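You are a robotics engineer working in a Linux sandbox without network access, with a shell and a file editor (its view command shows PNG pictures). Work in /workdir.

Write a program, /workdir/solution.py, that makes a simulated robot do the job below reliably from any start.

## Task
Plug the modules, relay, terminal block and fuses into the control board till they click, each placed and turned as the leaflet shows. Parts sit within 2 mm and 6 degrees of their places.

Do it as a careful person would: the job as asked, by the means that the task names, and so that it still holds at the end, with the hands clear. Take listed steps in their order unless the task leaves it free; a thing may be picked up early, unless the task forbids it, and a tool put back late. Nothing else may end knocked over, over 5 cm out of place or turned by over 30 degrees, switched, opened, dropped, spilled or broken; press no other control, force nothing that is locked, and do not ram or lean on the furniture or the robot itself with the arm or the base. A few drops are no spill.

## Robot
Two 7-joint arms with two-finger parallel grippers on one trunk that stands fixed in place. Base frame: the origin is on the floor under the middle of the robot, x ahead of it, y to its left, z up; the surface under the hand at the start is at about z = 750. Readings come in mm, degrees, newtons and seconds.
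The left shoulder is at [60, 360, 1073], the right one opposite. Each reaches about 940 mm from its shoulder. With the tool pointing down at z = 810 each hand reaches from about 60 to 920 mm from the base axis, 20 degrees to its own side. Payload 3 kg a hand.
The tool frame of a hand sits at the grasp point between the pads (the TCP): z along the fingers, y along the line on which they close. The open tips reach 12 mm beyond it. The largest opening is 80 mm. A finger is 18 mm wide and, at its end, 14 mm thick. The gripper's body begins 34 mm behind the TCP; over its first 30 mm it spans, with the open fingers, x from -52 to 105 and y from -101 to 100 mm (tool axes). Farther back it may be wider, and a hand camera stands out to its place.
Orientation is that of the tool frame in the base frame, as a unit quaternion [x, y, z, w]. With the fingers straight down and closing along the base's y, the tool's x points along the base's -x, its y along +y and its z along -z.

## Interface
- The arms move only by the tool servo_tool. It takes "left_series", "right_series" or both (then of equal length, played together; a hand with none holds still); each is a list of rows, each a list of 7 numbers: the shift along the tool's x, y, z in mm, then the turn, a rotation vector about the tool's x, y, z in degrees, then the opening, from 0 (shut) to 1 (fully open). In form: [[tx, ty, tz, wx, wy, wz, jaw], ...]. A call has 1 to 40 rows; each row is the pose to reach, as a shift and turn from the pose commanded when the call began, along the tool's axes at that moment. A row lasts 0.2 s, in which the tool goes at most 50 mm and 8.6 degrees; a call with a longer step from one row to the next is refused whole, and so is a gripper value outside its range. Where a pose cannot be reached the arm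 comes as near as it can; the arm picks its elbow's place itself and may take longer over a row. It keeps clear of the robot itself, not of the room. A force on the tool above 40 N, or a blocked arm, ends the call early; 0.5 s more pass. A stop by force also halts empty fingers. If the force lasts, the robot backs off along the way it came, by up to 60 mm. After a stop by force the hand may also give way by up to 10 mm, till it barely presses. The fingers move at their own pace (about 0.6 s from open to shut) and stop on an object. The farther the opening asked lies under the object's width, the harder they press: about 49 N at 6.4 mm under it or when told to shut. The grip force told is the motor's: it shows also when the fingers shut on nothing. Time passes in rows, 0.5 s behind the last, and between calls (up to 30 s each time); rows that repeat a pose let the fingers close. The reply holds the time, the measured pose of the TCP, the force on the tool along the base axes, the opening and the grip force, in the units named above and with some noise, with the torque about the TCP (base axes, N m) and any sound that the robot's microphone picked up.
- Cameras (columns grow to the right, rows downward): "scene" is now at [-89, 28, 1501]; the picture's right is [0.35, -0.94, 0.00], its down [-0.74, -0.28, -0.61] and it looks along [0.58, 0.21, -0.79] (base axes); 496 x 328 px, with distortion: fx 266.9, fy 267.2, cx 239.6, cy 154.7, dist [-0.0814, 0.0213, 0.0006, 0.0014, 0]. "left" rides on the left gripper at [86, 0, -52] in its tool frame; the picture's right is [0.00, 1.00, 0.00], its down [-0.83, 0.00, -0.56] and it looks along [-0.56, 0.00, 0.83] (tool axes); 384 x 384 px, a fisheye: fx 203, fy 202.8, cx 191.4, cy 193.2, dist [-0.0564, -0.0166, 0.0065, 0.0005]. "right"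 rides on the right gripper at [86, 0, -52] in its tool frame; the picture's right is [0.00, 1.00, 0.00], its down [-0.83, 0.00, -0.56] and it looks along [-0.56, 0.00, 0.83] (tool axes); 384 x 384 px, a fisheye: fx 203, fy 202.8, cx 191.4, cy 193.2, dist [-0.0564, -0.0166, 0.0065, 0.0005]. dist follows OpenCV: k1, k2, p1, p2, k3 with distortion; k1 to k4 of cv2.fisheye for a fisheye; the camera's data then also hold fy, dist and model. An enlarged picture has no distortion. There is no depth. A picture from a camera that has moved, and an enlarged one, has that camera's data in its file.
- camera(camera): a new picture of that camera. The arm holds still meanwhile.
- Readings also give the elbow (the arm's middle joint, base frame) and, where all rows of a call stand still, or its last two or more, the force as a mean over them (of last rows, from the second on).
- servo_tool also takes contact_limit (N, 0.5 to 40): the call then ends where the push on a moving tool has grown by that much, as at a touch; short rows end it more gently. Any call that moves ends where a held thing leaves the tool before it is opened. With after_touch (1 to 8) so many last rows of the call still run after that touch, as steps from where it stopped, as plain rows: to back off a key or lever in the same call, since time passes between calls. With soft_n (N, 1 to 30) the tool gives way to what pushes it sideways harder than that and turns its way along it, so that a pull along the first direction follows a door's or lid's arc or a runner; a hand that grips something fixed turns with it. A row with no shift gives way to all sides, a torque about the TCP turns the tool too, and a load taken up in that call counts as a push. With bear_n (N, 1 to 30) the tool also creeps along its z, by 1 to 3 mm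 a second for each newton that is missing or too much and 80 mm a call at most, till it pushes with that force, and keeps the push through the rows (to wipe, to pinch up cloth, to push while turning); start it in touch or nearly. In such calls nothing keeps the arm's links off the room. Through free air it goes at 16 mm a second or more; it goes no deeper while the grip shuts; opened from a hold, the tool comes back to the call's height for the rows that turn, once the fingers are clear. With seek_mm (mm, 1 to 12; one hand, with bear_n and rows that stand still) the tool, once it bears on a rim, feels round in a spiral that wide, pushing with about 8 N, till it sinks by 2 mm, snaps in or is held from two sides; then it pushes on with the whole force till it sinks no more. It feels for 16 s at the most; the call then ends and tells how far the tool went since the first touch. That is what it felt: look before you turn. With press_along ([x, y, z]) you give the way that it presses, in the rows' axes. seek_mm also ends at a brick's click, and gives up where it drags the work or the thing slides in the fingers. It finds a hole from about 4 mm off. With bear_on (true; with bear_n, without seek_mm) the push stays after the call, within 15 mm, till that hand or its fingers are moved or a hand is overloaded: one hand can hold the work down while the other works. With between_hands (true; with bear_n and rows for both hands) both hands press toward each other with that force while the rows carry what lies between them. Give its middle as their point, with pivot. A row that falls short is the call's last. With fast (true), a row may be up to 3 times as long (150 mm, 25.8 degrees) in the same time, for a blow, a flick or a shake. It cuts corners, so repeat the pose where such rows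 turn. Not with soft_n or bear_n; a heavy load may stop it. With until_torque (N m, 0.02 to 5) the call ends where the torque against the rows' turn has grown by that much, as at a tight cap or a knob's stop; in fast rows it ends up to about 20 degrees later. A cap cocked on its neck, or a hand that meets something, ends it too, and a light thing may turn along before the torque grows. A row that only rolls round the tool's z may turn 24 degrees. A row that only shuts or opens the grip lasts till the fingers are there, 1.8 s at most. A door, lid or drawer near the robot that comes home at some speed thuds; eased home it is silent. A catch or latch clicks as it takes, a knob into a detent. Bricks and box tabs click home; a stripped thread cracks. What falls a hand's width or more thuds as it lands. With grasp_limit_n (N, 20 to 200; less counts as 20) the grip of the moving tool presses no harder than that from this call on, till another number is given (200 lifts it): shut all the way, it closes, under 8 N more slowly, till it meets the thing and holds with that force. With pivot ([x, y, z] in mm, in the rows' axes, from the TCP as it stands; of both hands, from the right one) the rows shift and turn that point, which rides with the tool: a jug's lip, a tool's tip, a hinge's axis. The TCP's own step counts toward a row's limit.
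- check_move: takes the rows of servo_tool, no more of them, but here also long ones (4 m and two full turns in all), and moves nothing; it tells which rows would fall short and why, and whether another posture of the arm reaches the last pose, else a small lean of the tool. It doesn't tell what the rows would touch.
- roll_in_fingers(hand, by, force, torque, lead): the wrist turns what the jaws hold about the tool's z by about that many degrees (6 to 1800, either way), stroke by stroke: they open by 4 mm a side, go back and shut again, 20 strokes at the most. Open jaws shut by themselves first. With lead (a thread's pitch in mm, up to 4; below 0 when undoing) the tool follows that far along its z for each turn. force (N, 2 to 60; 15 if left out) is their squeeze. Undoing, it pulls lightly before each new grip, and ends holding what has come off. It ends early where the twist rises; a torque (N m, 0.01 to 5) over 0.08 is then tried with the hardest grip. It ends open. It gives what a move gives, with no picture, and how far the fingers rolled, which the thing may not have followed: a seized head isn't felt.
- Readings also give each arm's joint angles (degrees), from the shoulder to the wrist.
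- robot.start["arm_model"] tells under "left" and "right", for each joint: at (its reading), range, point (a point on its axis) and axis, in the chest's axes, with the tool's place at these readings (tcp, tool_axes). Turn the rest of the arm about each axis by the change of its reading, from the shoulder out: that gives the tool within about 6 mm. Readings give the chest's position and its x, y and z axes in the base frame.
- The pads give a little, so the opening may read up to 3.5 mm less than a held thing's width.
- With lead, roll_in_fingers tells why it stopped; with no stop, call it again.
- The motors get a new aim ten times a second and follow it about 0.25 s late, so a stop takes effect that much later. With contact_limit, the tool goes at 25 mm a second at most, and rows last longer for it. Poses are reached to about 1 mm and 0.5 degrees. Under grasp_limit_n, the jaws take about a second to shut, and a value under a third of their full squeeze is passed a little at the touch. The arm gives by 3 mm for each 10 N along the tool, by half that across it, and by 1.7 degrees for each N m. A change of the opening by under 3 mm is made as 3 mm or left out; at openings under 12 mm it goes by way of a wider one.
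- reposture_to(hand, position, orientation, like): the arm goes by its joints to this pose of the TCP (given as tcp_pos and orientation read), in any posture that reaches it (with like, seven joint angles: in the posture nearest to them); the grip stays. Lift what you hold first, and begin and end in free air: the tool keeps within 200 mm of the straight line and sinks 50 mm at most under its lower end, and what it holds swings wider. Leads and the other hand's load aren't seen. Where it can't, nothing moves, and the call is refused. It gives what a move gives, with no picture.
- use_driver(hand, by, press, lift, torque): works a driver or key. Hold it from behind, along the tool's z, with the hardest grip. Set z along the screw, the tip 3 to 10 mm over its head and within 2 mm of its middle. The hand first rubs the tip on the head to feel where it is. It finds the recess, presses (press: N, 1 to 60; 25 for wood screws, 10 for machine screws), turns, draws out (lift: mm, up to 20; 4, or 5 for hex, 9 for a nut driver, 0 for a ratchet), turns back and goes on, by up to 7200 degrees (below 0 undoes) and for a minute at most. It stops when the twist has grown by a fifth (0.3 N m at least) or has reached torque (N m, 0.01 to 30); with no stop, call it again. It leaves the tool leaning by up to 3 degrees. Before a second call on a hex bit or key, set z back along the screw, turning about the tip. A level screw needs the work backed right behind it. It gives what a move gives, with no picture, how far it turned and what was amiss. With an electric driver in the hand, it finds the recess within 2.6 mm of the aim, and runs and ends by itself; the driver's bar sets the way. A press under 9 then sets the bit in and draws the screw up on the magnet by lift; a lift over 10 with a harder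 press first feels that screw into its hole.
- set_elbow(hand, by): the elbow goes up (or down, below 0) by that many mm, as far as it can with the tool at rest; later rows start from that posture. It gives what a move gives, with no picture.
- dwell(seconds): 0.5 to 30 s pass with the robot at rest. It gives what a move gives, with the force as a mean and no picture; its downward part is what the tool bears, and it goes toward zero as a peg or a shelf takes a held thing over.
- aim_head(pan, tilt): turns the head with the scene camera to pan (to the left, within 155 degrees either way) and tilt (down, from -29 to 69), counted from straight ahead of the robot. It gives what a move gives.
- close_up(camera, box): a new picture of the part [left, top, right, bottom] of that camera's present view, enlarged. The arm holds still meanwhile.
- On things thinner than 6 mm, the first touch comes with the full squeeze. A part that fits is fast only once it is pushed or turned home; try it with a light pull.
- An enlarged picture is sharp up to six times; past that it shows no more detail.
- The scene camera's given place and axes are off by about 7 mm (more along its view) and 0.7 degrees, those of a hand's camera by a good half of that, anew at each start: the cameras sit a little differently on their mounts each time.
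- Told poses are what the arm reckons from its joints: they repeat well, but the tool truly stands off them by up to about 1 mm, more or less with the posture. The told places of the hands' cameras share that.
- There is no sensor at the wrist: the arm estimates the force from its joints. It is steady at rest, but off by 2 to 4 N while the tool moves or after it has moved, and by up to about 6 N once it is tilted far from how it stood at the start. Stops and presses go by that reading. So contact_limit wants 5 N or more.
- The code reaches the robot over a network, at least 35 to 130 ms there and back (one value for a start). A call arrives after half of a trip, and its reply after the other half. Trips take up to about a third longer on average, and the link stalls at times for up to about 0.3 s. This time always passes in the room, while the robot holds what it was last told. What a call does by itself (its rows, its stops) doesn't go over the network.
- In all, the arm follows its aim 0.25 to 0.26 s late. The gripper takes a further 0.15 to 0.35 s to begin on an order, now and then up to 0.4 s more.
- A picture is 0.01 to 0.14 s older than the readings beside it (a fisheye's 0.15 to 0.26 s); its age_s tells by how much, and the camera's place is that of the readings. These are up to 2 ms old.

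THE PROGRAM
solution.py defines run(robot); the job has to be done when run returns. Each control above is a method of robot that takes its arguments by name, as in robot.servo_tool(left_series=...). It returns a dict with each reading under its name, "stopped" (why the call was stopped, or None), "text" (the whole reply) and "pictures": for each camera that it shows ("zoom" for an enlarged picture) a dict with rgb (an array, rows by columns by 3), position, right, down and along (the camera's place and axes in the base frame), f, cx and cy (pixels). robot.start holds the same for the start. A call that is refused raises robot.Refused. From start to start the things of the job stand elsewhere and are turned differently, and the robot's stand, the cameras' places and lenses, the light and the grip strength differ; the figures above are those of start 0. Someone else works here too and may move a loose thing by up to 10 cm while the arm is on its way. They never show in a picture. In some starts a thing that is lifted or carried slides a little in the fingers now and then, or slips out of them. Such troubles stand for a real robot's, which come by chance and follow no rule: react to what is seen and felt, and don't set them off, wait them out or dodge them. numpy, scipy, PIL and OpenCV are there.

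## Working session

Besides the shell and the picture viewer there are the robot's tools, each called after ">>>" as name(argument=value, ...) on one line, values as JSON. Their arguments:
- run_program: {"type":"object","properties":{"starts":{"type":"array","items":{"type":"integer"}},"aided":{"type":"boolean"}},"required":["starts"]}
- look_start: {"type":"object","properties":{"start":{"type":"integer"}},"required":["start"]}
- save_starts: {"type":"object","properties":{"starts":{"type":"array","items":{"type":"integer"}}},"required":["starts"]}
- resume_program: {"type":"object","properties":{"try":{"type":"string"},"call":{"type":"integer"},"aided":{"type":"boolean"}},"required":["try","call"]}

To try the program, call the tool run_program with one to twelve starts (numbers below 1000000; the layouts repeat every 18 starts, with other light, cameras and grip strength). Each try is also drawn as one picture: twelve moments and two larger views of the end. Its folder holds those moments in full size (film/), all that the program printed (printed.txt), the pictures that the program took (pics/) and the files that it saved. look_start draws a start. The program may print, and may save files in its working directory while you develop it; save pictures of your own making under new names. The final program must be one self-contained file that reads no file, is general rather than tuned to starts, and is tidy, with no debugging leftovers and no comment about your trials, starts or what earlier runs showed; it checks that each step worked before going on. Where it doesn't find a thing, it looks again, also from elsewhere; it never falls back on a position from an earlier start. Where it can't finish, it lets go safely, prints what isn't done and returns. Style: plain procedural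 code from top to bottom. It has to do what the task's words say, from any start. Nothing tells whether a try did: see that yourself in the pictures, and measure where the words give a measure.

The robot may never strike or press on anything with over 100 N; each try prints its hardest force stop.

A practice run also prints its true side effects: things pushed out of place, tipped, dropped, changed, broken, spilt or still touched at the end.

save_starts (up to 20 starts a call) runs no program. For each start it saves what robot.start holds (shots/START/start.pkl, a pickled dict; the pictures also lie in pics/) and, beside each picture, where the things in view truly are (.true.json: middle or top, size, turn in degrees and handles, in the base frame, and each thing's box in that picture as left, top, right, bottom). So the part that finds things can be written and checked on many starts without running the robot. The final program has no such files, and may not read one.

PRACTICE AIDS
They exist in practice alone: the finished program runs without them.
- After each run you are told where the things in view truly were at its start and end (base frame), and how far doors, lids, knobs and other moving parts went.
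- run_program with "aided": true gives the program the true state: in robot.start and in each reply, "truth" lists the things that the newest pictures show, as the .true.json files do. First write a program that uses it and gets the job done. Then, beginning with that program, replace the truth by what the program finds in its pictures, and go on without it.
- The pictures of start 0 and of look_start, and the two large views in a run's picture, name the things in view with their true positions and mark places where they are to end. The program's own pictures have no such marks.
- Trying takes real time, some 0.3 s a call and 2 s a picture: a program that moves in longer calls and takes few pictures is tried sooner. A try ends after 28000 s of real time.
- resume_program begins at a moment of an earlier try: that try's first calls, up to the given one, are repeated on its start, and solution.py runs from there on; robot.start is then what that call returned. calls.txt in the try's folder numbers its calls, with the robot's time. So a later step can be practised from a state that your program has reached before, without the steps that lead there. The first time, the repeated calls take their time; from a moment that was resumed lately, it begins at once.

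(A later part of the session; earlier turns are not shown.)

```bash
cd /workdir; cat src/35_search.py src/40_robot.py src/42_arm.py src/43_space.py
```

```text
COMMON = [STUFF[name] for name in ('black', 'steel', 'cream', 'wood')]


def grid_round(view, point, radius, count):
    """A square grid of places that faces the camera and covers a ball round the point, and its mesh in mm."""
    ticks = np.linspace(-radius, radius, count)
    offset = point - view['pose'][:3, 3]
    across = unit(np.cross(view['pose'][:3, 1], offset))
    return point + ticks[None, :, None] * across + ticks[:, None, None] * np.cross(unit(offset), across), ticks[1] - ticks[0]


def patch_of(view, places, mesh):
    """What the view shows toward a grid of places: for each ray how much better each stuff explains its colour than
    what would lie there anyway."""
    pixels = project(view, places)
    ways = unit(places - view['pose'][:3, 3]).reshape(-1, 3)
    colours, seen = sample(view, pixels).reshape(-1, 3), inside(view, pixels, 0).ravel()
    costs = misfit(colours, slice(None))
    plain = np.minimum(costs[:, BACKGROUND], costs[:, COMMON].min(1) + 0.7)
    for model, pose in view['backdrop']:
        plain = np.minimum(plain, costs[np.arange(len(costs)), stuff_along(model, pose, view, ways)[0]])
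    gain = np.clip(plain[:, None] - costs, -2, 2) * seen[:, None]
    gain[:, BACKGROUND] = 0
    return dict(view=view, places=places, mesh=mesh, ways=ways, gain=gain,
                screened=np.where(seen, screen_distance(view, ways), 0))


def evidence(model, pose, patches):
    """How well colours and edges bear the pose out: summed in square mm a view, and as a mean from -2 to 3."""
    total, area = 0.0, 1e-9
    for patch in patches:
        stuff, distance = stuff_along(model, pose, patch['view'], patch['ways'])
        hit = np.nonzero(distance < patch['screened'])[0]
        edges, _, weight, _ = edge_offsets(model, pose, patch['view'], 0.5, True)
        support = (weight / np.where(edges['outline'], 1, INNER_WEIGHT)).sum() / max(len(weight), 1)
        total += (patch['gain'][hit, stuff[hit]] + support).sum() * patch['mesh'] ** 2
        area += len(hit) * patch['mesh'] ** 2
    return total / len(patches), total / area


def nearest_point(eyes, ways, guess, pull):
    """The point nearest to all the rays, drawn lightly toward the guess."""
    across = np.eye(3) - ways[:, :, None] * ways[:, None, :]
    return np.linalg.solve(across.sum(0) + pull * np.eye(3), np.einsum('nij,nj->i', across, eyes) + pull * guess)


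def slid(model, turn, point, patches):
    """The model in that turn, slid from the point to where the coarse patches show it best, and its score."""
    pose = nudged(turn, np.r_[point - carry(turn, model['middle']), 0, 0, 0])
    score, eyes, ways = 0.0, [], []
    for patch in patches:
        places, count = patch['places'], len(patch['places'])
        drawn = stuff_along(model, pose, patch['view'], patch['ways'])[0].reshape(count, count)
        gain = np.pad(patch['gain'].reshape(count, count, -1), ((7, 7), (7, 7), (0, 0)))
        match = sum(cv2.matchTemplate(gain[..., k].copy(), (drawn == k).astype(np.float32), cv2.TM_CCORR)
                    for k in set(model['stuff']))
        row, column = np.array(np.unravel_index(match.argmax(), match.shape)) - 7
        eyes.append(patch['view']['pose'][:3, 3])
        ways.append(point + row * (places[1, 0] - places[0, 0]) + column * (places[0, 1] - places[0, 0]) - eyes[-1])
        score += match.max() * patch['mesh'] ** 2
    return score, nudged(pose, np.r_[nearest_point(np.array(eyes), unit(np.array(ways)), point, 0.01) - point, 0, 0, 0])


def distinct(scored, count, degrees):
    """The best few of the scored poses that differ from one another in their turn."""
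    kept = []
    for _, pose in sorted(scored, key=lambda item: -item[0]):
        if len(kept) < count and all(np.linalg.norm(apart(pose, other)[3:]) > degrees for other in kept):
            kept.append(pose)
    return kept


def rough_poses(model, point, views):
    """The likeliest ways in which the part may lie or lean near the point."""
    patches = [patch_of(view, *grid_round(view, point, model['radius'] + 4, 44)) for view in views]
    for patch in patches:
        patch['gain'][patch['screened'] < np.linalg.norm(point - patch['view']['pose'][:3, 3])] = 0
    sides = [(0, 0, 0), (180, 0, 0), (90, 0, 0), (-90, 0, 0), (0, 90, 0), (0, -90, 0)]
    lying = [slid(model, frame((0, 0, heading)) @ frame(side), point, patches)
             for side in sides for heading in range(0, 360, 15)]
    leaning = [slid(model, frame(lean) @ pose, point, patches) for pose in distinct(lying, 16, 25)
               for lean in ((30, 0, 0), (-30, 0, 0), (0, 30, 0), (0, -30, 0))]
    return distinct(lying, 7, 35) + distinct(leaning, 3, 35)


def twins(model, pose):
    """The pose turned by half turns about the part's own axes, which leave its outline much the same."""
    middle = frame(shift=(model['middle'] * EZ))
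    return [pose @ middle @ frame(180 * axis) @ inverse(middle) for axis in (EX, EY)] + [pose @ frame((0, 0, 180))]


def settled(model, pose, views, reaches=(3, 2.5, 2, 1.5, 1.2, 1)):
    return align(model, align(model, pose, views, reaches)[0], views, (0.8, 0.6, 0.4), sharp=True)[0]


def dressed(view, things):
    """The view with known things in it, which hide what is behind them and account for their own colours."""
    return dict(view, backdrop=things, screens=view['screens'] + [(pose, m['low'], m['high']) for m, pose in things])


def best_pose(model, point, views, known=()):
    """The pose near the point that suits the views best, with its summed and its mean evidence."""
    patches = [patch_of(view, *grid_round(view, point, model['radius'] + 10, 150)) for view in views]
    poses = [settled(model, pose, views) for pose in [*known, *rough_poses(model, point, views)]]
    best = max(poses, key=lambda pose: evidence(model, pose, patches))
    best = max([best] + [settled(model, twin, views) for twin in twins(model, best)[:2]],
               key=lambda pose: evidence(model, pose, patches))
    best = max([best, twins(model, best)[2]], key=lambda pose: evidence(model, pose, patches))
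    return best, *evidence(model, best, patches)
OTHER = {'left': 'right', 'right': 'left'}
live = dict(clicked=False)
site = dict(loose=[], plugged=[], holders=[], spurned=[])
hands = {'left': dict(side=1, jaw=80.0), 'right': dict(side=-1, jaw=80.0)}


def act(control, **arguments):
    """Calls a control of the robot and keeps its readings. A call that is refused counts as stopped."""
    try:
        live['now'] = getattr(live['robot'], control)(**arguments)
    except live['robot'].Refused as refusal:
        live['now'] = dict(live['now'], stopped=f'refused: {refusal}', heard='')
    live['clicked'] = live['clicked'] or 'snap' in live['now'].get('heard', '')
    return live['now']


def tool(hand):
    pose = frame(shift=live['now'][hand + '_tcp_pos'])
    pose[:3, :3] = Rotation.from_quat(live['now'][hand + '_orientation']).as_matrix()
    return pose


def gap(hand):
    return live['now'][hand + '_finger_gap']


def downward(heading, place=(0, 0, 0), lean=(0, 0, 0)):
    """The tool pointing down at a heading, then leaned by a rotation vector."""
    return frame(lean, place) @ frame((0, 0, heading)) @ frame((0, 180, 0))


def lean_and_heading(hand, pose):
    """The arguments of downward for a pose, with the heading counted within the wrist's range."""
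    axis = np.cross(-EZ, pose[:3, 2])
    lean = unit(axis + 1e-12) * np.degrees(np.arctan2(np.linalg.norm(axis), -pose[2, 2]))
    closing = (frame(-lean) @ pose)[:3, 1]
    reach = pose[:3, 3] - 200 * pose[:3, 2] - hands[hand]['shoulder']
    middle = np.degrees(np.arctan2(reach[1], reach[0])) - 45 * hands[hand]['side']
    return np.r_[lean, (np.degrees(np.arctan2(-closing[0], closing[1])) - middle + 180) % 360 - 180 + middle]


def between(hand, start, end, stride=35.0):
    """The poses on the direct way from start to end, a row's step apart."""
    a, b = (np.r_[pose[:3, 3], lean_and_heading(hand, pose)] for pose in (start, end))
    count = int(max(np.linalg.norm((b - a)[:3]) / stride, np.linalg.norm((b - a)[3:]) * 5 / stride)) + 1
    return [downward(c[6], c[:3], c[3:6]) for c in np.linspace(a, b, count + 1)[1:]]


def rows_for(hand, poses):
    back = inverse(tool(hand))
    return [[*map(float, (back @ pose)[:3, 3]), *map(float, turn_of(back @ pose)), hands[hand]['jaw'] / 80]
            for pose in poses]


def glide(hand, target, stride=35.0, **options):
    """Goes straight to the target and comes to rest; tells whether it got there."""
    for _ in range(6):
        poses = between(hand, tool(hand), target, stride)
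        reply = act('servo_tool', **{hand + '_series': rows_for(hand, (poses + [target])[:20])}, **options)
        if reply['stopped'] or len(poses) < 20:
            break
    miss = apart(target, tool(hand))
    return not reply['stopped'] and np.linalg.norm(miss[:3]) < 5 and np.linalg.norm(miss[3:]) < 3


def set_jaw(hand, opening, **options):
    hands[hand]['jaw'] = opening
    act('servo_tool', **{hand + '_series': [[0, 0, 0, 0, 0, 0, opening / 80]] * 3}, **options)


def told_camera(picture):
    return posed([picture['right'], picture['down'], picture['along']], picture['position'])


def camera(hand):
    return tool(hand) @ hands[hand]['mount'] @ hands[hand]['fix']


def view_of(hand, picture):
    """A picture of that hand's camera with its true pose, its white balance and the hands that stand in it."""
    told, other = told_camera(picture), OTHER[hand]
    at = told @ inverse(hands[hand]['mount'])
    view = dict(image=picture['rgb'].astype(np.float32) * hands[hand]['gain'], f=picture['f'], tool=at, backdrop=[],
                centre=np.array([picture['cx'], picture['cy']]),
                screens=[(at, *hand_boxes(gap(hand), 0.5)), (tool(other), *hand_boxes(gap(other), 1.5))])
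    if picture.get('model') == 'fisheye':
        view['dist'] = picture['dist']
    return placed(view, told @ hands[hand]['fix'])


def look(hand, point, radius):
    """An enlarged view from that hand's camera of a ball round the point."""
    whole = placed(view_of(hand, hands[hand]['lens']), camera(hand))
    half = int(np.clip(whole['f'] * np.arctan2(radius, np.linalg.norm(point - whole['pose'][:3, 3])), 32, 140))
    left, top = np.clip(project(whole, point) - half, 0, np.array(whole['image'].shape[1::-1]) - 2 * half).astype(int)
    box = [int(edge) for edge in (left, top, left + 2 * half, top + 2 * half)]
    return view_of(hand, live['robot'].close_up(camera=hand, box=box)['pictures']['zoom'])


def glance(hand):
    return view_of(hand, live['robot'].camera(camera=hand)['pictures'][hand])


def set_up(robot):
    live.update(robot=robot, now=robot.start)
    for hand, kit in hands.items():
        lens = robot.start['pictures'][hand]
        kit.update(lens=lens, mount=inverse(tool(hand)) @ told_camera(lens), fix=np.eye(4), gain=np.ones(3, np.float32))
        model = robot.start['arm_model'][hand]
        chest = posed(robot.start['chest axes'], robot.start['chest position'])
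        kit.update(model=model, chest=chest, tip=posed(model['tool_axes'], model['tcp']),
                   shoulder=carry(chest, model['point'][0]))
def links_at(hand, angles):
    """The points and axes of the arm's joints at these angles, and the tool's pose."""
    model = hands[hand]['model']
    pose, points, axes = hands[hand]['chest'], [], []
    for at, point, axis, angle in zip(model['at'], np.array(model['point']), unit(np.array(model['axis'])), angles):
        points.append(carry(pose, point))
        axes.append(pose[:3, :3] @ axis)
        joint = np.eye(4)
        joint[:3, :3] = cv2.Rodrigues(axis * np.radians(angle - at))[0]
        joint[:3, 3] = point - joint[:3, :3] @ point
        pose = pose @ joint
    return np.array(points), np.array(axes), pose @ hands[hand]['tip']


def posture_for(hand, pose, swivel):
    """The joint angles, with the third at swivel, that reach the pose well within their ranges, or None."""
    side, free = hands[hand]['side'], [0, 1, 3, 4, 5, 6]
    reach = pose[:3, 3] - 200 * pose[:3, 2] - hands[hand]['shoulder']
    bearing = np.degrees(np.arctan2(reach[1], reach[0]))
    angles = np.array([-side * bearing - 0.8 * swivel, 15, swivel, 125, 0, 50,
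                       side * (lean_and_heading(hand, pose)[3] - bearing)])
    for _ in range(25):
        points, axes, at = links_at(hand, angles)
        miss = apart(pose, at)
        if np.abs(miss).max() < 0.05:
            low, high = np.array(hands[hand]['model']['range']).T
            return angles if (np.minimum(angles - low, high - angles) > 4).all() and angles[3] > 42 else None
        slope = np.c_[np.radians(np.cross(axes, at[:3, 3] - points)), axes][free].T
        step = np.linalg.solve(slope.T @ slope + 0.01 * np.eye(6), slope.T @ miss)
        angles[free] += step * min(1, 25 / np.abs(step).max())
    return None


def swing_to(hand, angles):
    """Moves the arm by its joints into the posture; tells whether it got there."""
    pose = links_at(hand, angles)[2]
    reply = act('reposture_to', hand=hand, position=pose[:3, 3].tolist(), like=angles.tolist(),
                orientation=Rotation.from_matrix(pose[:3, :3]).as_quat().tolist())
    return not reply['stopped'] and np.linalg.norm(apart(pose, tool(hand))) < 8
REACH = 800


def solids(pose, low, high, margin):
    """Boxes in a pose's frame, as rows of middle, axes, half sizes and the margin to keep round them."""
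    low, high = np.atleast_2d(np.array(low, float), np.array(high, float))
    return np.c_[carry(pose, (low + high) / 2), np.tile(pose[:3, :3].T.ravel(), (len(low), 1)), (high - low) / 2,
                 np.broadcast_to(margin, len(low))]


def rod(a, b, radius):
    run = unit(b - a)
    across = unit(np.cross(run, (0.3, 0.5, 0.8)))
    return np.r_[(a + b) / 2, run, across, np.cross(run, across), np.linalg.norm(b - a) / 2, 0, 0, radius]


def clearance(ours, theirs):
    """The least gap between two sets of solids, by separating axes, up to 30 mm; below 0 where they meet."""
    sizes = [np.linalg.norm(rows[:, 12:15], axis=1) + rows[:, 15] for rows in (ours, theirs)]
    i, j = np.nonzero(np.linalg.norm(ours[:, None, :3] - theirs[:, :3], axis=2) < sizes[0][:, None] + sizes[1] + 30)
    a, b = ours[i], theirs[j]
    own, other, offset = a[:, 3:12].reshape(-1, 3, 3), b[:, 3:12].reshape(-1, 3, 3), (b - a)[:, None, :3]
    lines = unit(np.hstack([own, other, np.cross(own[:, :, None], other[:, None]).reshape(-1, 9, 3), offset]) + 1e-9)
    spans = np.hstack([own * a[:, 12:15, None], other * b[:, 12:15, None]])
    gaps = np.abs((lines * offset).sum(2)) - np.abs(lines @ spans.transpose(0, 2, 1)).sum(2)
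    return (gaps.max(1) - a[:, 15] - b[:, 15]).min(initial=30)


def hand_solids(pose, opening):
    low, high = hand_boxes(opening)
    wrist = [((20, -14, -100), (80, 14, -62)), ((78, -20, -88), (110, 20, -44)), ((-95, -32, -155), (50, 32, -100))]
    return np.vstack([solids(pose, low, high, np.where(high[:, 2] > -34, 0, 3)),
                      solids(pose, *np.array(wrist).transpose(1, 0, 2), 3)])


def arm_solids(hand, points, axes, pose):
    """The arm's links from the shoulder to the flange as rounded rods."""
    shoulder, elbow, wrist, down = points[0], points[3], points[5], pose[:3, 2]
    upper, flange = 0.2 * shoulder + 0.8 * points[2], pose[:3, 3] - 207 * down
    fore, bulge = wrist + 280 * hands[hand]['side'] * axes[4], -82 * hands[hand]['side'] * axes[5]
    return np.array([rod(shoulder, upper, 62), rod(upper, elbow, 62), rod(elbow - 60 * axes[3], elbow + 60 * axes[3], 64),
                     rod(elbow, fore, 62), rod(fore, (fore + wrist) / 2, 60), rod(wrist, wrist + bulge, 56),
                     rod((2 * fore + wrist) / 3 + bulge / 2, wrist + bulge, 50), rod(wrist, flange, 52),
                     rod(flange - 45 * down, flange + 75 * down, 50)])


def limb(hand, angles):
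    """The whole arm with its hand and whatever the fingers may hold."""
    links = links_at(hand, angles)
    return np.vstack([arm_solids(hand, *links), hand_solids(links[2], gap(hand)),
                      solids(links[2], (-23, -10, 0), (23, 10, 26), 0)])


def widened(rows, margin):
    return rows + margin * np.eye(16)[15]


def standing(but=None):
    """The table, the wall on its left, the clutter on its right, the leaning leaflet and the things on the mat."""
    back, left, _, right = site['borders']
    things = [(part['model'], part['pose']) for part in site['loose'] + site['plugged'] if part is not but]
    return np.vstack([solids(site['mat'], (-900, -900, -200), (900, 900, 0), 0.3),
                      solids(left, (-1500, 35, -800), (1500, 400, 1500), 6),
                      solids(right, (-900, 130, 0), (900, 900, 185), 0),
                      solids(back @ frame((-26, 0, 0)), (-900, 0, -100), (900, 400, 900), 7)]
                     + [solids(pose, model['low'] - (2, 2, 0), model['high'] + (2, 2, 0), 0.3) for model, pose in fixtures()]
                     + [solids(pose, *bounds(model), 1) for model, pose in things])


def fixtures():
    return [(BOARD, site['board'])] + [(HOLDER, pose) for pose in site['holders']]


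def joints(hand):
    return np.array(live['now'][hand + '_joint angles'])


def posture_through(hand, poses, opening, room):
    """A posture for the first of the poses from which the hand can go through the others clear of the room."""
    far = max(np.linalg.norm(pose[:3, 3] - 200 * pose[:3, 2] - hands[hand]['shoulder']) for pose in poses) > REACH
    if far or any(clearance(hand_solids(pose, opening), room) < 0 for pose in poses[::-1]):
        return None
    best = (10, None)
    for swivel in (0, -20, 20, -40, 40):
        ends = [posture_for(hand, pose, swivel) for pose in (poses[0], poses[-1])]
        if ends[0] is None or ends[1] is None:
            continue
        spare = min(clearance(arm_solids(hand, *links_at(hand, angles)), room) for angles in ends)
        best = max(best, (spare, ends[0]), key=lambda item: item[0])
        if spare > 25:
            break
    return best[1]


def way_clear(hand, start, end, room):
    count = int(np.abs(end - start).max() / 3) + 3
    spare = [clearance(limb(hand, angles), room) for angles in np.linspace(start, end, count)]
    return min(spare) > min(10, spare[0] - 1, spare[-1] - 1)


def eased(hand, angles, toward):
    """The posture with the tool drawn a little way toward a point in the open."""
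    pose = links_at(hand, angles)[2]
    way = toward - pose[:3, 3]
    return posture_for(hand, nudged(pose, np.r_[way * min(1, 110 / (np.linalg.norm(way) + 1)), 0, 0, 0]), angles[2])


def travel(hand, goal):
    """Takes the arm to a posture by a way that is clear of everything known; tells whether it got there."""
    if goal is None:
        return False
    room = np.vstack([standing(), widened(limb(OTHER[hand], joints(OTHER[hand])), 10)])
    start, middle = joints(hand), open_air(hand)
    out, hub, into = eased(hand, start, middle), posture_for(hand, downward(0, middle), 0), eased(hand, goal, middle)
    for route in ([], [into], [out], [out, into], [hub], [out, hub], [hub, into], [out, hub, into]):
        stops = [start, *route, goal]
        if any(stop is None for stop in stops) or not all(way_clear(hand, a, b, room) for a, b in zip(stops, stops[1:])):
            continue
        arrived = all(swing_to(hand, stop) for stop in stops[1:])
        if arrived or np.abs(joints(hand) - start).max() > 3:
            return arrived
    return False


def open_air(hand):
    """A point with room all round, over that hand's side of the mat."""
    point = carry(site['mat'], (0 if hand == 'left' else 230, -90, 230))
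    return np.r_[np.clip(point[0], 420, 520), point[1:]]


def go_to(hand, pose):
    there = np.linalg.norm(apart(pose, tool(hand))) < 5
    return there or travel(hand, posture_through(hand, [pose], gap(hand), standing()))


def park(hand):
    """Takes the hand out of the other one's way."""
    aside = carry(site['mat'], (-120, 0, 480) if hand == 'left' else (580, 0, 360))
    parked = go_to(hand, downward(0, (400, *aside[1:])))
    if parked:
        hands[hand]['parked'] = joints(hand)
    return parked
```

```bash
cd /workdir; cat src/45_calib.py src/50_room.py src/55_survey.py
```

```text
FINGER_LINES = [((8.8, 9.41, -4.3), (8.8, 9.41, 7)), ((8.8, 14.27, -4.3), (8.8, 14.27, 7)),
                ((7.7, 8.12, -5.32), (-7.7, 8.12, -5.32)), ((-8.8, 8.66, -6.32), (-10.2, 14.6, -17.32)),
                ((8.8, 16.28, -6.32), (10.2, 23.0, -18.32)), ((8.8, 8.66, -6.32), (10.2, 14.6, -17.32)),
                ((7.8, 10.5, 10.93), (7.8, 12.5, 10.93)), ((7.8, 2, 10.93), (7.8, 9, 10.93)),
                ((-8.8, 2, -5.32), (-8.8, 7.5, -5.32)), ((8.8, 1.5, -5.32), (8.8, 7.5, -5.32))]


def finger_model(opening):
    """The lines of both fingers that the hand's own camera sees, in the tool frame."""
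    ends = np.concatenate([(np.array(FINGER_LINES) + [0, opening / 2, 0]) * [1, side, 1] for side in (-1, 1)])
    points = np.concatenate([np.linspace(a, b, 14) for a, b in ends])
    runs = np.repeat(unit(ends[:, 1] - ends[:, 0]), 14, axis=0)
    return dict(points=points, runs=runs, faces=np.tile([EX, -EX + 0.1 * EY + 0.1 * EZ], (len(points), 1, 1)),
                owner=np.zeros(len(points), int), low=np.zeros((1, 3)), high=np.zeros((1, 3)),
                stuff=np.array([BACKGROUND]))


def contrast_at(model, pose, view, shifts, blur):
    """For each shift of the pose, the mean contrast across the model's edges."""
    edges = seen_edges(model, pose, view)
    grey = cv2.GaussianBlur(np.log(view['image'].sum(2) + 30), (0, 0), blur)
    slopes = dict(view, image=np.dstack([cv2.Sobel(grey, -1, 1, 0), cv2.Sobel(grey, -1, 0, 1)]) * blur)
    pixels = project(view, carry(pose, model['points'][edges['pick']]) + shifts[:, None])
    across = np.abs((sample(slopes, pixels) * edges['normal']).sum(-1))
    return (np.sqrt(across) * inside(view, pixels)).mean(1)


def fit_fingers(views, opening):
    """Where the views show the fingers to be, and the share of their edges that agree."""
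    model, pose = finger_model(opening), views[0]['tool']
    ahead = unit(pose[:3, 3] - views[0]['pose'][:3, 3])
    axes = np.array([pose[:3, 1], np.cross(ahead, pose[:3, 1]), ahead])
    for spans, blur in (((8, 12, 14), 4.0), ((1.5, 1.5, 3), 1.5)):
        shifts = np.array(list(itertools.product(*(np.linspace(-span, span, 25) for span in spans)))) @ axes
        score = sum(contrast_at(model, pose, view, shifts, blur) for view in views)
        pose = nudged(pose, np.r_[shifts[score.argmax()], 0, 0, 0])
    doubt = np.diag([5.0] * 3 + [0.5] * 3) ** 2
    return align(model, pose, views, (0.8, 0.6, 0.5, 0.3, 0.25), sharp=True, doubt=doubt)[:2]


def calibrate(hand):
    """Finds how the camera truly sits on the hand from its own fingers; tells whether that worked."""
    views = [dict(look(hand, carry(tool(hand), (0, side * (gap(hand) / 2 + 10), -4)), 26), screens=[]) for side in (-1, 1)]
    seen, agreed = fit_fingers(views, gap(hand))
    if agreed > 0.6:
        hands[hand]['fix'] = inverse(hands[hand]['mount']) @ inverse(seen) @ views[0]['pose']
    return agreed > 0.6
TABLE = 752


def mat_gain(colours):
    """The gains that give the mat, which most of these colours show, its proper colour."""
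    proper, gain = np.array(COLOURS['mat'][:3]), np.ones(3)
    for tolerance in (0.08, 0.05, 0.03):
        balanced = colours * gain + 1
        like = np.linalg.norm(balanced / balanced.sum(1, keepdims=True) - proper / proper.sum(), axis=1) < tolerance
        if like.sum() > 50:
            gain = proper / np.median(colours[like], axis=0)
    return gain.astype(np.float32)


def floor_grid(pose, xs, ys):
    """The points of a grid in the pose's x-y plane, rows along y and columns along x."""
    return carry(pose, np.dstack([*np.meshgrid(xs, ys), np.zeros((len(ys), len(xs)))]))


def flat_search(model, view, height, middle, span, mesh, headings):
    """The level pose at that height, within span of the middle, where the view best shows the model on the mat."""
    ticks, size = np.arange(-span, span + 1, mesh), int(model['radius'] / mesh) + 4
    places = floor_grid(frame(shift=(*middle[:2], height)), ticks, ticks)
    pixels = project(view, places)
    costs = misfit(sample(view, pixels)[:, :, None], np.arange(len(STUFF))).astype(np.float32)
    costs[~inside(view, pixels)] = 1.5
    own = floor_grid(np.eye(4), *[np.arange(-size, size + 1) * mesh] * 2)
    best = (np.inf, None)
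    for heading in headings:
        local = carry(frame((0, 0, -heading)), own)
        over = ((local[:, :, None, :2] > model['low'][:, :2]) & (local[:, :, None, :2] < model['high'][:, :2])).all(-1)
        drawn = np.where(over.any(-1), model['stuff'][np.where(over, model['high'][:, 2], -99).argmax(-1)], BACKGROUND)
        near = (np.abs(local - model['middle'])[..., :2] < model['high'][:, :2].max(0) + 16).all(-1)
        masks = {k: ((drawn == k) & near).astype(np.float32) for k in set(drawn.flat)}
        cost = sum(cv2.matchTemplate(costs[..., k].copy(), mask / np.sqrt(mask.sum()), cv2.TM_CCORR)
                   for k, mask in masks.items()) / sum(np.sqrt(mask.sum()) for mask in masks.values())
        row, column = np.unravel_index(cost.argmin(), cost.shape)
        if cost.min() < best[0]:
            best = (cost.min(), frame((0, 0, heading), places[row + size, column + size]))
    return best[1], best[0]


def mat_border(view, middle, heading, along, reach):
    """The straight border of the mat that lies that way from the middle: a pose on it with its y axis outward."""
    steps, best = np.arange(*reach, 2.0), (-1, None)
    for angle in range(heading - 26, heading + 27, 1):
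        pose = middle @ frame((0, 0, angle))
        on_mat = mat_likeness(view, floor_grid(pose, np.arange(*along, 4.0), steps)).mean(1)
        drop = np.convolve(on_mat, [-1] * 4 + [1] * 4, 'valid') / 4
        if drop.max() > best[0]:
            best = (drop.max(), pose @ frame(shift=(0, steps[drop.argmax() + 4] - 1, 0)))
    return best[1], best[0]


def mat_likeness(view, places):
    colours = sample(view, project(view, places))
    return np.clip((colours[..., 2] - colours[..., 0]) / (colours.sum(-1) + 20) / 0.12, 0, 1)


def balance(view, middle):
    """White-balances the view on the mat round that point and gives the gains used."""
    ticks = np.arange(-200, 200, 4.0)
    gain = mat_gain(sample(view, project(view, floor_grid(frame(shift=middle), ticks, ticks))).reshape(-1, 3))
    view['image'] *= gain
    return gain


def measure_site(view, board):
    """Notes the board and the mat's borders: back (the leaflet's foot), left, front and right."""
    mat = frame((0, 0, turn_of(board)[2]), board[:3, 3] - BOARD_HEIGHT * EZ)
    sides = ((0, (-200, 200), (66, 220)), (90, (-170, 60), (150, 350)), (180, (-200, 200), (100, 300)),
             (270, (-60, 170), (150, 350)))
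    site.update(board=board, mat=mat, borders=[mat_border(view, mat, *side)[0] for side in sides])


def find_board():
    """Finds the board roughly from high above, moving aside if it is not in sight; tells whether that worked."""
    start = tool('left')
    for shift in ((0, 0, 0), (120, -80, 0), (60, -200, 0)):
        if any(shift):
            glide('left', frame(shift=shift) @ start, contact_limit=15)
        view = glance('left')
        ahead = np.r_[tool('left')[:2, 3] + (280, -130), TABLE]
        hands['left']['gain'] *= balance(view, ahead)
        board, cost = flat_search(BOARD, view, TABLE + BOARD_HEIGHT, ahead, 400, 4, range(0, 360, 5))
        say('board cost', round(cost, 2))
        if cost < 1.7:
            measure_site(view, board)
            return True
    return False
CREDIBLE = 0.5
STATIONS = [(-70, -45, 180), (120, -45, 180), (60, 10, 200, 90), (-20, 10, 200, -90), (-130, 20, 170), (60, 30, 170)]


def station(x, y, z, heading=0, lean=0):
    """A pose for looking down from that place over the mat, but not too near the robot."""
    point = carry(site['mat'], (x, y, z))
    return downward(heading, (max(point[0], 400), *point[1:]), (0, lean, 0))


def bodies(parts):
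    return [(part['model'], part['pose']) for part in parts]


def middle_of(part):
    return carry(part['pose'], part['model']['middle'])


def seat_of(step):
    return site['board'] @ frame(shift=(*STEPS[step][1:], SOCKET_TOP))


def seat_for(part):
    """The pose in which the part is to end: in the first empty socket for its kind."""
    return seat_of([name for name, _, _ in STEPS].index(part['name'], len(site['plugged'])))


def fit_fixture(model, pose, views, mm):
    """Where the views show the board or the holder, known to within mm, and the share of its edges that agree."""
    doubt = np.diag([mm, mm, mm / 2, 0.5, 0.5, mm / 2]) ** 2
    rough = align(model, pose, views, [reach for reach in (8, 6, 5, 4, 3, 2, 1.5) if reach <= mm], doubt=doubt)[0]
    return align(model, rough, views, (1.5, 1, 0.7), True, doubt, pose)[:2]


def board_seen():
    """Where the left hand's camera sees the board from here, or None."""
    view = dressed(look('left', site['board'][:3, 3], 110), bodies(site['plugged']))
    pose, agreed = fit_fixture(BOARD, site['board'], [view], 10)
    return pose if agreed > 0.5 else None


def moved(view, shift):
    return dict(placed(view, shift @ view['pose']), screens=[(shift @ pose, *box) for pose, *box in view['screens']])


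def find_holder(view):
    heading, middle = int(turn_of(site['mat'])[2]), carry(site['mat'], (120, 0, 0))
    pose, cost = flat_search(HOLDER, view, middle[2] + 5, middle, 280, 3, range(heading - 45, heading + 45, 3))
    pose = fit_fixture(HOLDER, nudged(pose, -5 * np.eye(6)[2]), [view], 5)[0]
    site['holders'] = [frame((0, 0, turn_of(pose)[2]), (*pose[:2, 3], middle[2]))] if cost < 1.5 else []


def spots_in(view):
    """The places on the table where the view shows a part's colour, each with its strength and stuff."""
    places = floor_grid(site['mat'] @ frame(shift=(0, 0, 8)), np.arange(-280, 340, 2.0), np.arange(-220, 200, 2.0))
    patch = patch_of(dict(view, backdrop=fixtures() + bodies(site['plugged'])), places, 2.0)
    back, _, front, _ = (carry(inverse(border), places)[..., 1] for border in site['borders'])
    usable = (patch['screened'].reshape(back.shape) > 1000) & (back < -4) & (front < 16)
    least = np.where((np.abs(carry(inverse(site['mat']), places)[..., :2]) < (90, 70)).all(-1), 1.0, 0.5)
    spots = []
    for stuff in {model['stuff'][0] for model in MODELS.values()}:
        strength = cv2.GaussianBlur(np.maximum(patch['gain'][:, stuff].reshape(back.shape), 0) * usable, (0, 0), 2)
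        peaks = (strength > least) & (strength == cv2.dilate(strength, np.ones((11, 11))))
        spots += [dict(power=power, point=at, stuff=stuff, views=[]) for power, at in zip(strength[peaks], places[peaks])]
    return spots


def overlapping(a, b):
    """Whether the two are sightings of one thing."""
    local = [carry(inverse(one['pose']), middle_of(other)) for one, other in ((a, b), (b, a))]
    return any(((point > part['model']['low'].min(0) - 2) & (point < part['model']['high'].max(0) + 2)).all()
               for point, part in zip(local, (a, b)))


def parts_at(spots):
    """The parts that the spots' views show, the clearest first, and no more of a kind than are left to plug in."""
    wanted, fits, parts = [name for name, _, _ in STEPS[len(site['plugged']):]], [], []
    for spot, name in itertools.product(spots, set(wanted)):
        model = MODELS[name]
        if spot['views'] and model['stuff'][0] == spot['stuff']:
            known = [part['pose'] for part in site['loose']
                     if part['name'] == name and np.linalg.norm(middle_of(part) - spot['point']) < 25]
            pose, total, mean = best_pose(model, spot['point'], spot['views'], known)
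            fits.append(dict(name=name, model=model, pose=pose, total=total, mean=mean))
    for part in sorted(fits, key=lambda part: -part['total']):
        if part['mean'] > CREDIBLE and part['name'] in wanted and not any(overlapping(part, other) for other in parts):
            wanted.remove(part['name'])
            parts.append(part)
    return parts


def survey(stations):
    """Looks over the mat from the stations, and notes the holder and the loose parts."""
    wholes, spots = [], []
    for pose in stations:
        if go_to('left', pose):
            wholes.append(glance('left'))
    if wholes:
        find_holder(wholes[:2][-1])
    for spot in sorted((spot for view in wholes for spot in spots_in(view)), key=lambda spot: -spot['power']):
        if all(spot['stuff'] != other['stuff'] or np.linalg.norm(spot['point'] - other['point']) > 14 for other in spots):
            spots.append(spot)
    for pose in stations[::-1]:
        board = board_seen() if go_to('left', pose) else None
        for spot in spots if board is not None else []:
            view = moved(look('left', spot['point'], 42 if spot['stuff'] == STUFF['navy'] else 30), site['board'] @ inverse(board))
            way = unit(spot['point'] - view['pose'][:3, 3])
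            if inside(view, project(view, spot['point']), 25) and np.isinf(screen_distance(view, way[None])[0]):
                spot['views'].append(dressed(view, fixtures() + bodies(site['plugged'])))
    site['loose'] = parts_at(spots)


def find_parts():
    """Surveys the mat, from more and more places while any part is missing."""
    clear_away('right')
    for count in (2, 4, 6):
        survey([station(*place) for place in STATIONS[:count]])
        say('survey', count, [part['name'][:2] for part in site['loose']])
        if len(site['loose']) + len(site['plugged']) == len(STEPS):
            break


def get_bearings():
    """Calibrates both hands' cameras and measures the board and the mat; tells whether that worked."""
    park('right')
    if not any(go_to('left', station(x, -60, 150, 0, 25)) and calibrate('left') for x in (0, -50, 50)):
        return False
    for x in (0, 60, -60):
        board = board_seen() if go_to('left', station(x, -20, 180)) else None
        if board is not None:
            measure_site(glance('left'), frame((0, 0, turn_of(board)[2]), board[:3, 3]))
            break
    else:
        return False
    park('left')
    for place in ((190, -100, 130, 0, 25), (190, -70, 130, 180, -25), (230, -120, 130, 0, 25), (150, -80, 160, 180, -25)):
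        if go_to('right', station(*place)):
            hands['right']['gain'] *= balance(glance('right'), carry(site['mat'], (60, -60, 0)))
            if calibrate('right'):
                return park('right')
    return False
```

```bash
cd /workdir; cat src/60_grips.py
```

```text
# For each kind of part: how far up it the giving pads reach, how far down it the taking tips reach, and the headings
# at which those may take it.
HOLDS = {'processor': (4.0, 0.7, (0, 180)), 'driver': (5.5, 7.5, (90, -90, 0, 180)),
         'relay': (6.0, 8.0, (0, 180, 90, -90)), 'block': (4.5, 6.5, (90, -90, 0, 180)), 'fuse': (4.8, 7.3, (0, 180))}
HOVER, NEAR = 70, 26
PUSH = 30


def holds(part):
    return HOLDS[part['name'].split()[-1]]


def backed(pose, mm):
    return pose @ frame(shift=(0, 0, -mm))


def raised(pose, mm):
    return frame(shift=(0, 0, mm)) @ pose


def heights(part):
    return carry(part['pose'], part['model']['points'])[:, 2]


def rested(part):
    """The part set exactly on the mat, unless it lies on something higher."""
    height = heights(part).min() - site['mat'][2, 3]
    return dict(part, pose=raised(part['pose'], -height)) if height < 2.5 else part


def tip_height(pose, opening):
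    return carry(pose, [(x, y * (opening / 2 + 14), 12) for x in (-9, 9) for y in (-1, 1)])[:, 2].min()


def grip_at(part, pose, use, spare):
    """The tool's pose in the part's frame, moved sideways onto the middle of what lies between the pads."""
    points = carry(inverse(pose) @ part['pose'], part['model']['points'])
    ys = points[(np.abs(points[:, 0]) < 10) & (points[:, 2] < 12.3), 1]
    ys = ys if len(ys) else points[:, 1]
    return dict(at=inverse(part['pose']) @ pose @ frame(shift=(0, (ys.max() + ys.min()) / 2, 0)), use=use,
                width=np.ptp(ys), opening=max(np.ptp(ys) + 2 * spare, 13))


def off_the_floor(part, pose, opening):
    return raised(pose, max(0, heights(part).min() + 0.5 - tip_height(pose, opening)))


def top_grips(part, room):
    """The grips from which the left hand can plug the part in."""
    _, tip, headings = holds(part)
    grips = [grip_at(part, part['pose'] @ downward(heading, (0, 0, tip + 12)), 'plug', 5) for heading in headings]
    grips = [grip for grip in grips if plugging(seat_for(part), grip['at'], grip['width'], room) is not None]
    return grips + [dict(grip, opening=grip['opening'] - 4) for grip in grips if grip['opening'] > 17]


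def side_grips(part):
    """The grips on the foot of a part that lies on its side, which leave its top free for the other hand."""
    k = np.abs(part['pose'][2, :2]).argmax()
    up, half = np.eye(3)[k] * np.sign(part['pose'][2, k]), part['model']['high'][:, k].max()
    thick = half > 4
    corner = posed([-EZ, np.cross(up, EZ), -up], up * (4 - half + 2.5 * thick) + holds(part)[0] * EZ)
    for rise, lean, spare in itertools.product((0, 3.5, 7) if thick else [0], (10, 20) if thick else [0], (5, 2.5)):
        pose = part['pose'] @ frame(shift=up * rise) @ corner @ frame((0, -lean, 0)) @ frame(shift=(9, 0, -8))
        grip = grip_at(part, pose, 'give', spare)
        yield grip_at(part, off_the_floor(part, part['pose'] @ grip['at'], grip['opening']), 'give', spare)


def loose_grips(part):
    """Any grips that will do for moving the part, the surest first."""
    model, axes = part['model'], part['pose'][:3, :3]
    low, high = np.maximum(model['low'].min(0), (-99, -99, 0)), model['high'].max(0)
    body = carry(part['pose'], low + (high - low) * (np.indices((6, 6, 6)).reshape(3, -1).T + 0.5) / 6)
    level = axes[:, np.abs(axes[2]).argmin()]
    headings = np.degrees(np.arctan2(level[1], level[0])) + np.arange(0, 360, 10)
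    upturned, scored = axes[2, 2] < -0.7, []
    for heading, tilt, lean in itertools.product(headings, (0, -15, 15), (0, -13, -25, -33, 15, 30, 43)):
        turn = downward(heading, body.mean(0)) @ frame((tilt, 0, 0)) @ frame((0, lean, 0))
        askew = np.degrees(np.arccos(np.minimum(np.abs(turn[:3, 1] @ axes), 1)))
        for along, rise in itertools.product((0, -5, 5), (0, 1.5, 5, 10)) if askew.min() < 46 else []:
            pose = raised(off_the_floor(part, turn @ frame(shift=(along, 0, -3)), 30), rise)
            local = carry(inverse(pose), body)
            bite = ((np.abs(local[:, 0]) < 9) & (local[:, 2] < 12)).mean()
            if bite > 0.25:
                awkward = (askew + (0, 0, 25)).min() + abs(lean + 20 * upturned) / 4 + abs(tilt) / 2
                scored.append((awkward - 40 * bite, pose))
    for _, pose in sorted(scored, key=lambda item: item[0]):
        yield from (grip_at(part, pose, 'move', spare) for spare in (5, 2.5))


def rooms_for(part):
    """For each hand, all that it has to keep clear of with the other arm parked."""
    return {hand: np.vstack([standing(part), widened(limb(OTHER[hand], hands[OTHER[hand]]['parked']), 15)])
            for hand in hands}


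def plugging(seat, at, width, room):
    """The left arm's posture over the socket from which it can plug the part in and let go, or None."""
    return posture_through('left', [raised(seat @ at, mm) for mm in (45, 20, 0)], width + 6, room)


def reaching(hand, part, grip, room):
    """The plan by which the hand can come straight into the grip, or None."""
    way = [backed(rested(part)['pose'] @ grip['at'], mm) for mm in (HOVER, 48, NEAR, 12, 0)]
    posture = posture_through(hand, way, grip['opening'], room)
    return None if posture is None else dict(grip, hand=hand, pose=part['pose'] @ grip['at'], posture=posture)


def direct_ways(part, rooms):
    """The hands and grips that lead on to the socket without putting the part down."""
    upright = part['pose'][2, 2]
    if upright > 0.85:
        yield from (('left', grip) for grip in top_grips(part, rooms['left']))
    elif abs(upright) < 0.7:
        yield from (('right', grip) for grip in side_grips(rested(part)))


def moving_ways(part):
    for grip in loose_grips(rested(part)):
        yield from ((hand, grip) for hand in ('right', 'left'))


def first_plan(part, ways, rooms, like=None):
    """The plan for the first of the ways that has room and has not just failed, or None. With like, only ways much
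    like that plan count, and they may pass a little closer to things."""
    for hand, grip in ways:
        pose = part['pose'] @ grip['at']
        if like and ((hand, grip['use']) != (like['hand'], like['use']) or not close(pose, like['pose'], 15, 15)):
            continue
        if not any(close(pose, failed, 5, 15) for failed in site['spurned']):
            plan = reaching(hand, part, grip, widened(rooms[hand], -1.2 if like else 0))
            if plan is not None:
                return plan
    return None


def plan_pick(part, like=None):
    rooms = rooms_for(part)
    return first_plan(part, itertools.chain(direct_ways(part, rooms), moving_ways(part)), rooms, like)


def plan_move(part, like=None):
    return first_plan(part, moving_ways(part), rooms_for(part), like)


def plan_taking(part, grips, giver, like=None):
    """The left hand's plan for taking the part out of the right one, whose links are given, or None."""
    room = np.vstack([standing(), arm_solids('right', *giver), widened(hand_solids(giver[2], gap('right')), -2.5)])
    return first_plan(part, [('left', grip) for grip in grips], {'left': room}, like)


def plan_offering(part, held):
    """The right arm's posture in which it offers the part, low over the mat, or None."""
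    rooms = rooms_for(part)
    grips = top_grips(part, rooms['left'])
    places = itertools.product((80, 110), (-110, -60), (100, 150, 50, 200, 0))
    for (z, y, x), swing, lean in itertools.product(places, (0, -25, 25), (45, 55)):
        pose = frame((0, 0, swing), carry(site['mat'], (x, y, z))) @ downward(90, lean=(lean, 0, 0))
        posture = posture_through('right', [pose, backed(pose, 60)], 34, rooms['right'])
        if posture is not None and plan_taking(dict(part, pose=pose @ held), grips, links_at('right', posture)):
            return posture
    return None


def elbow_room(place, room):
    """How far the nearest thing on the table is from a place on it, up to 60 mm."""
    return clearance(rod(place + 5 * EZ, place + 20 * EZ, 30)[None], room[1:]) + 30


def free_places(part, room):
    """The places on the mat with room for the part, those that suit both arms first."""
    places = floor_grid(site['mat'], np.arange(-200, 241, 20.0), np.arange(-145, 100, 15.0)).reshape(-1, 3)
    left, right = (np.linalg.norm((places - hands[hand]['shoulder'])[:, :2], axis=1) for hand in ('left', 'right'))
    cost = np.linalg.norm(places - carry(site['mat'], (130, -115, 0)), axis=1)
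    cost += 2 * np.maximum(right - 720, 0) + 3 * np.maximum(370 - left, 0) * (part['pose'][2, 2] > 0.7)
    spare = np.array([elbow_room(place, room) for place in places]) - part['model']['radius']
    cost += 4 * np.maximum(20 - spare, 0)
    return [places[k] for k in cost.argsort() if spare[k] > 6][:25]


def plan_setting_down(hand, part, held):
    """A place from which the part can be picked up properly: the posture over it and the tool's pose there, or None.
    A part that stands on its head is laid down tipped, so that it settles on its side."""
    rooms = rooms_for(part)
    tips = (65, 50) if part['pose'][2, 2] < -0.7 else (0,)
    turns = (0, 45, -45, 90, -90, 135, -135, 180)
    for fussy, tip, place, turn in itertools.product((True, False), tips, free_places(part, rooms[hand]), turns):
        laid = dict(part, pose=frame((0, 0, turn)) @ part['pose'] @ inverse(held) @ frame((0, tip, 0)) @ held)
        laid['pose'][:3, 3] += place - (*middle_of(laid)[:2], heights(laid).min())
        if fussy and not first_plan(laid, itertools.islice(direct_ways(laid, rooms), 2), rooms):
            continue
        pose = laid['pose'] @ inverse(held)
        posture = posture_through(hand, [raised(pose, mm) for mm in (45, 20, 4)], gap(hand) + 10, rooms[hand])
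        if posture is not None:
            return posture, pose
    return None


def open_ways(part):
    """The level shifts by which the part can slide without meeting anything, those that end in the open first."""
    room, scored = standing(part), []
    for length, heading in itertools.product((25, 45), range(0, 360, 15)):
        shift = carry(frame((0, 0, heading)), length * EX)
        spare = [clearance(solids(frame(shift=share * shift + 3 * EZ) @ part['pose'], *bounds(part['model']), 0), room[1:])
                 for share in np.linspace(0, 1, 6)]
        end = np.r_[(middle_of(part) + shift)[:2], site['mat'][2, 3]]
        inward = -max(carry(inverse(border), end)[1] for border in site['borders'])
        if min(spare) > min(spare[0], 0) - 1 and inward > 25:
            scored.append((min(elbow_room(end, room), 35) + min(inward, 90) / 2 + spare[-1] / 10, shift))
    return [shift for _, shift in sorted(scored, key=lambda item: -item[0])[:6]]


def dragging_ways(part, rooms):
    """The hands and poses in which shut fingertips can bear on the part's top and draw it into the open."""
    top = np.r_[middle_of(part)[:2], heights(part).max()]
    ways = itertools.product(open_ways(part), (0, -15, 15, -30, 30), (0, 5), range(0, 360, 15), hands)
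    for shift, lean, ahead, heading, hand in ways:
        pose = downward(heading, top + ahead * unit(shift)) @ frame((0, lean, 0))
        pose = pose @ frame(shift=(9 * np.sign(lean), 0, -12))
        drawn = [frame(shift=share * shift) @ pose for share in (0, 0.5, 1)]
        if posture_through(hand, drawn, 0, rooms[hand]) is not None:
            yield hand, dict(at=inverse(part['pose']) @ pose, use='drag', opening=0, shift=shift)


def plan_drag(part, like=None):
    rooms = rooms_for(part)
    return first_plan(part, dragging_ways(rested(part), rooms), rooms, like)


def in_the_way(part):
    """Whether the part lies on the board, or where the parts plugged in would leave no way to grip it."""
    beyond = (np.abs(carry(inverse(site['board']), middle_of(part))[:2]) - (85, 55)).max()
    if beyond < 0 or beyond > 50:
        return beyond < 0
    filled = [solids(seat_of(step), *bounds(MODELS[STEPS[step][0]]), 3) for step in range(len(STEPS))]
    return not first_plan(part, moving_ways(part), {hand: np.vstack([room, *filled])
                                                    for hand, room in rooms_for(part).items()})
```

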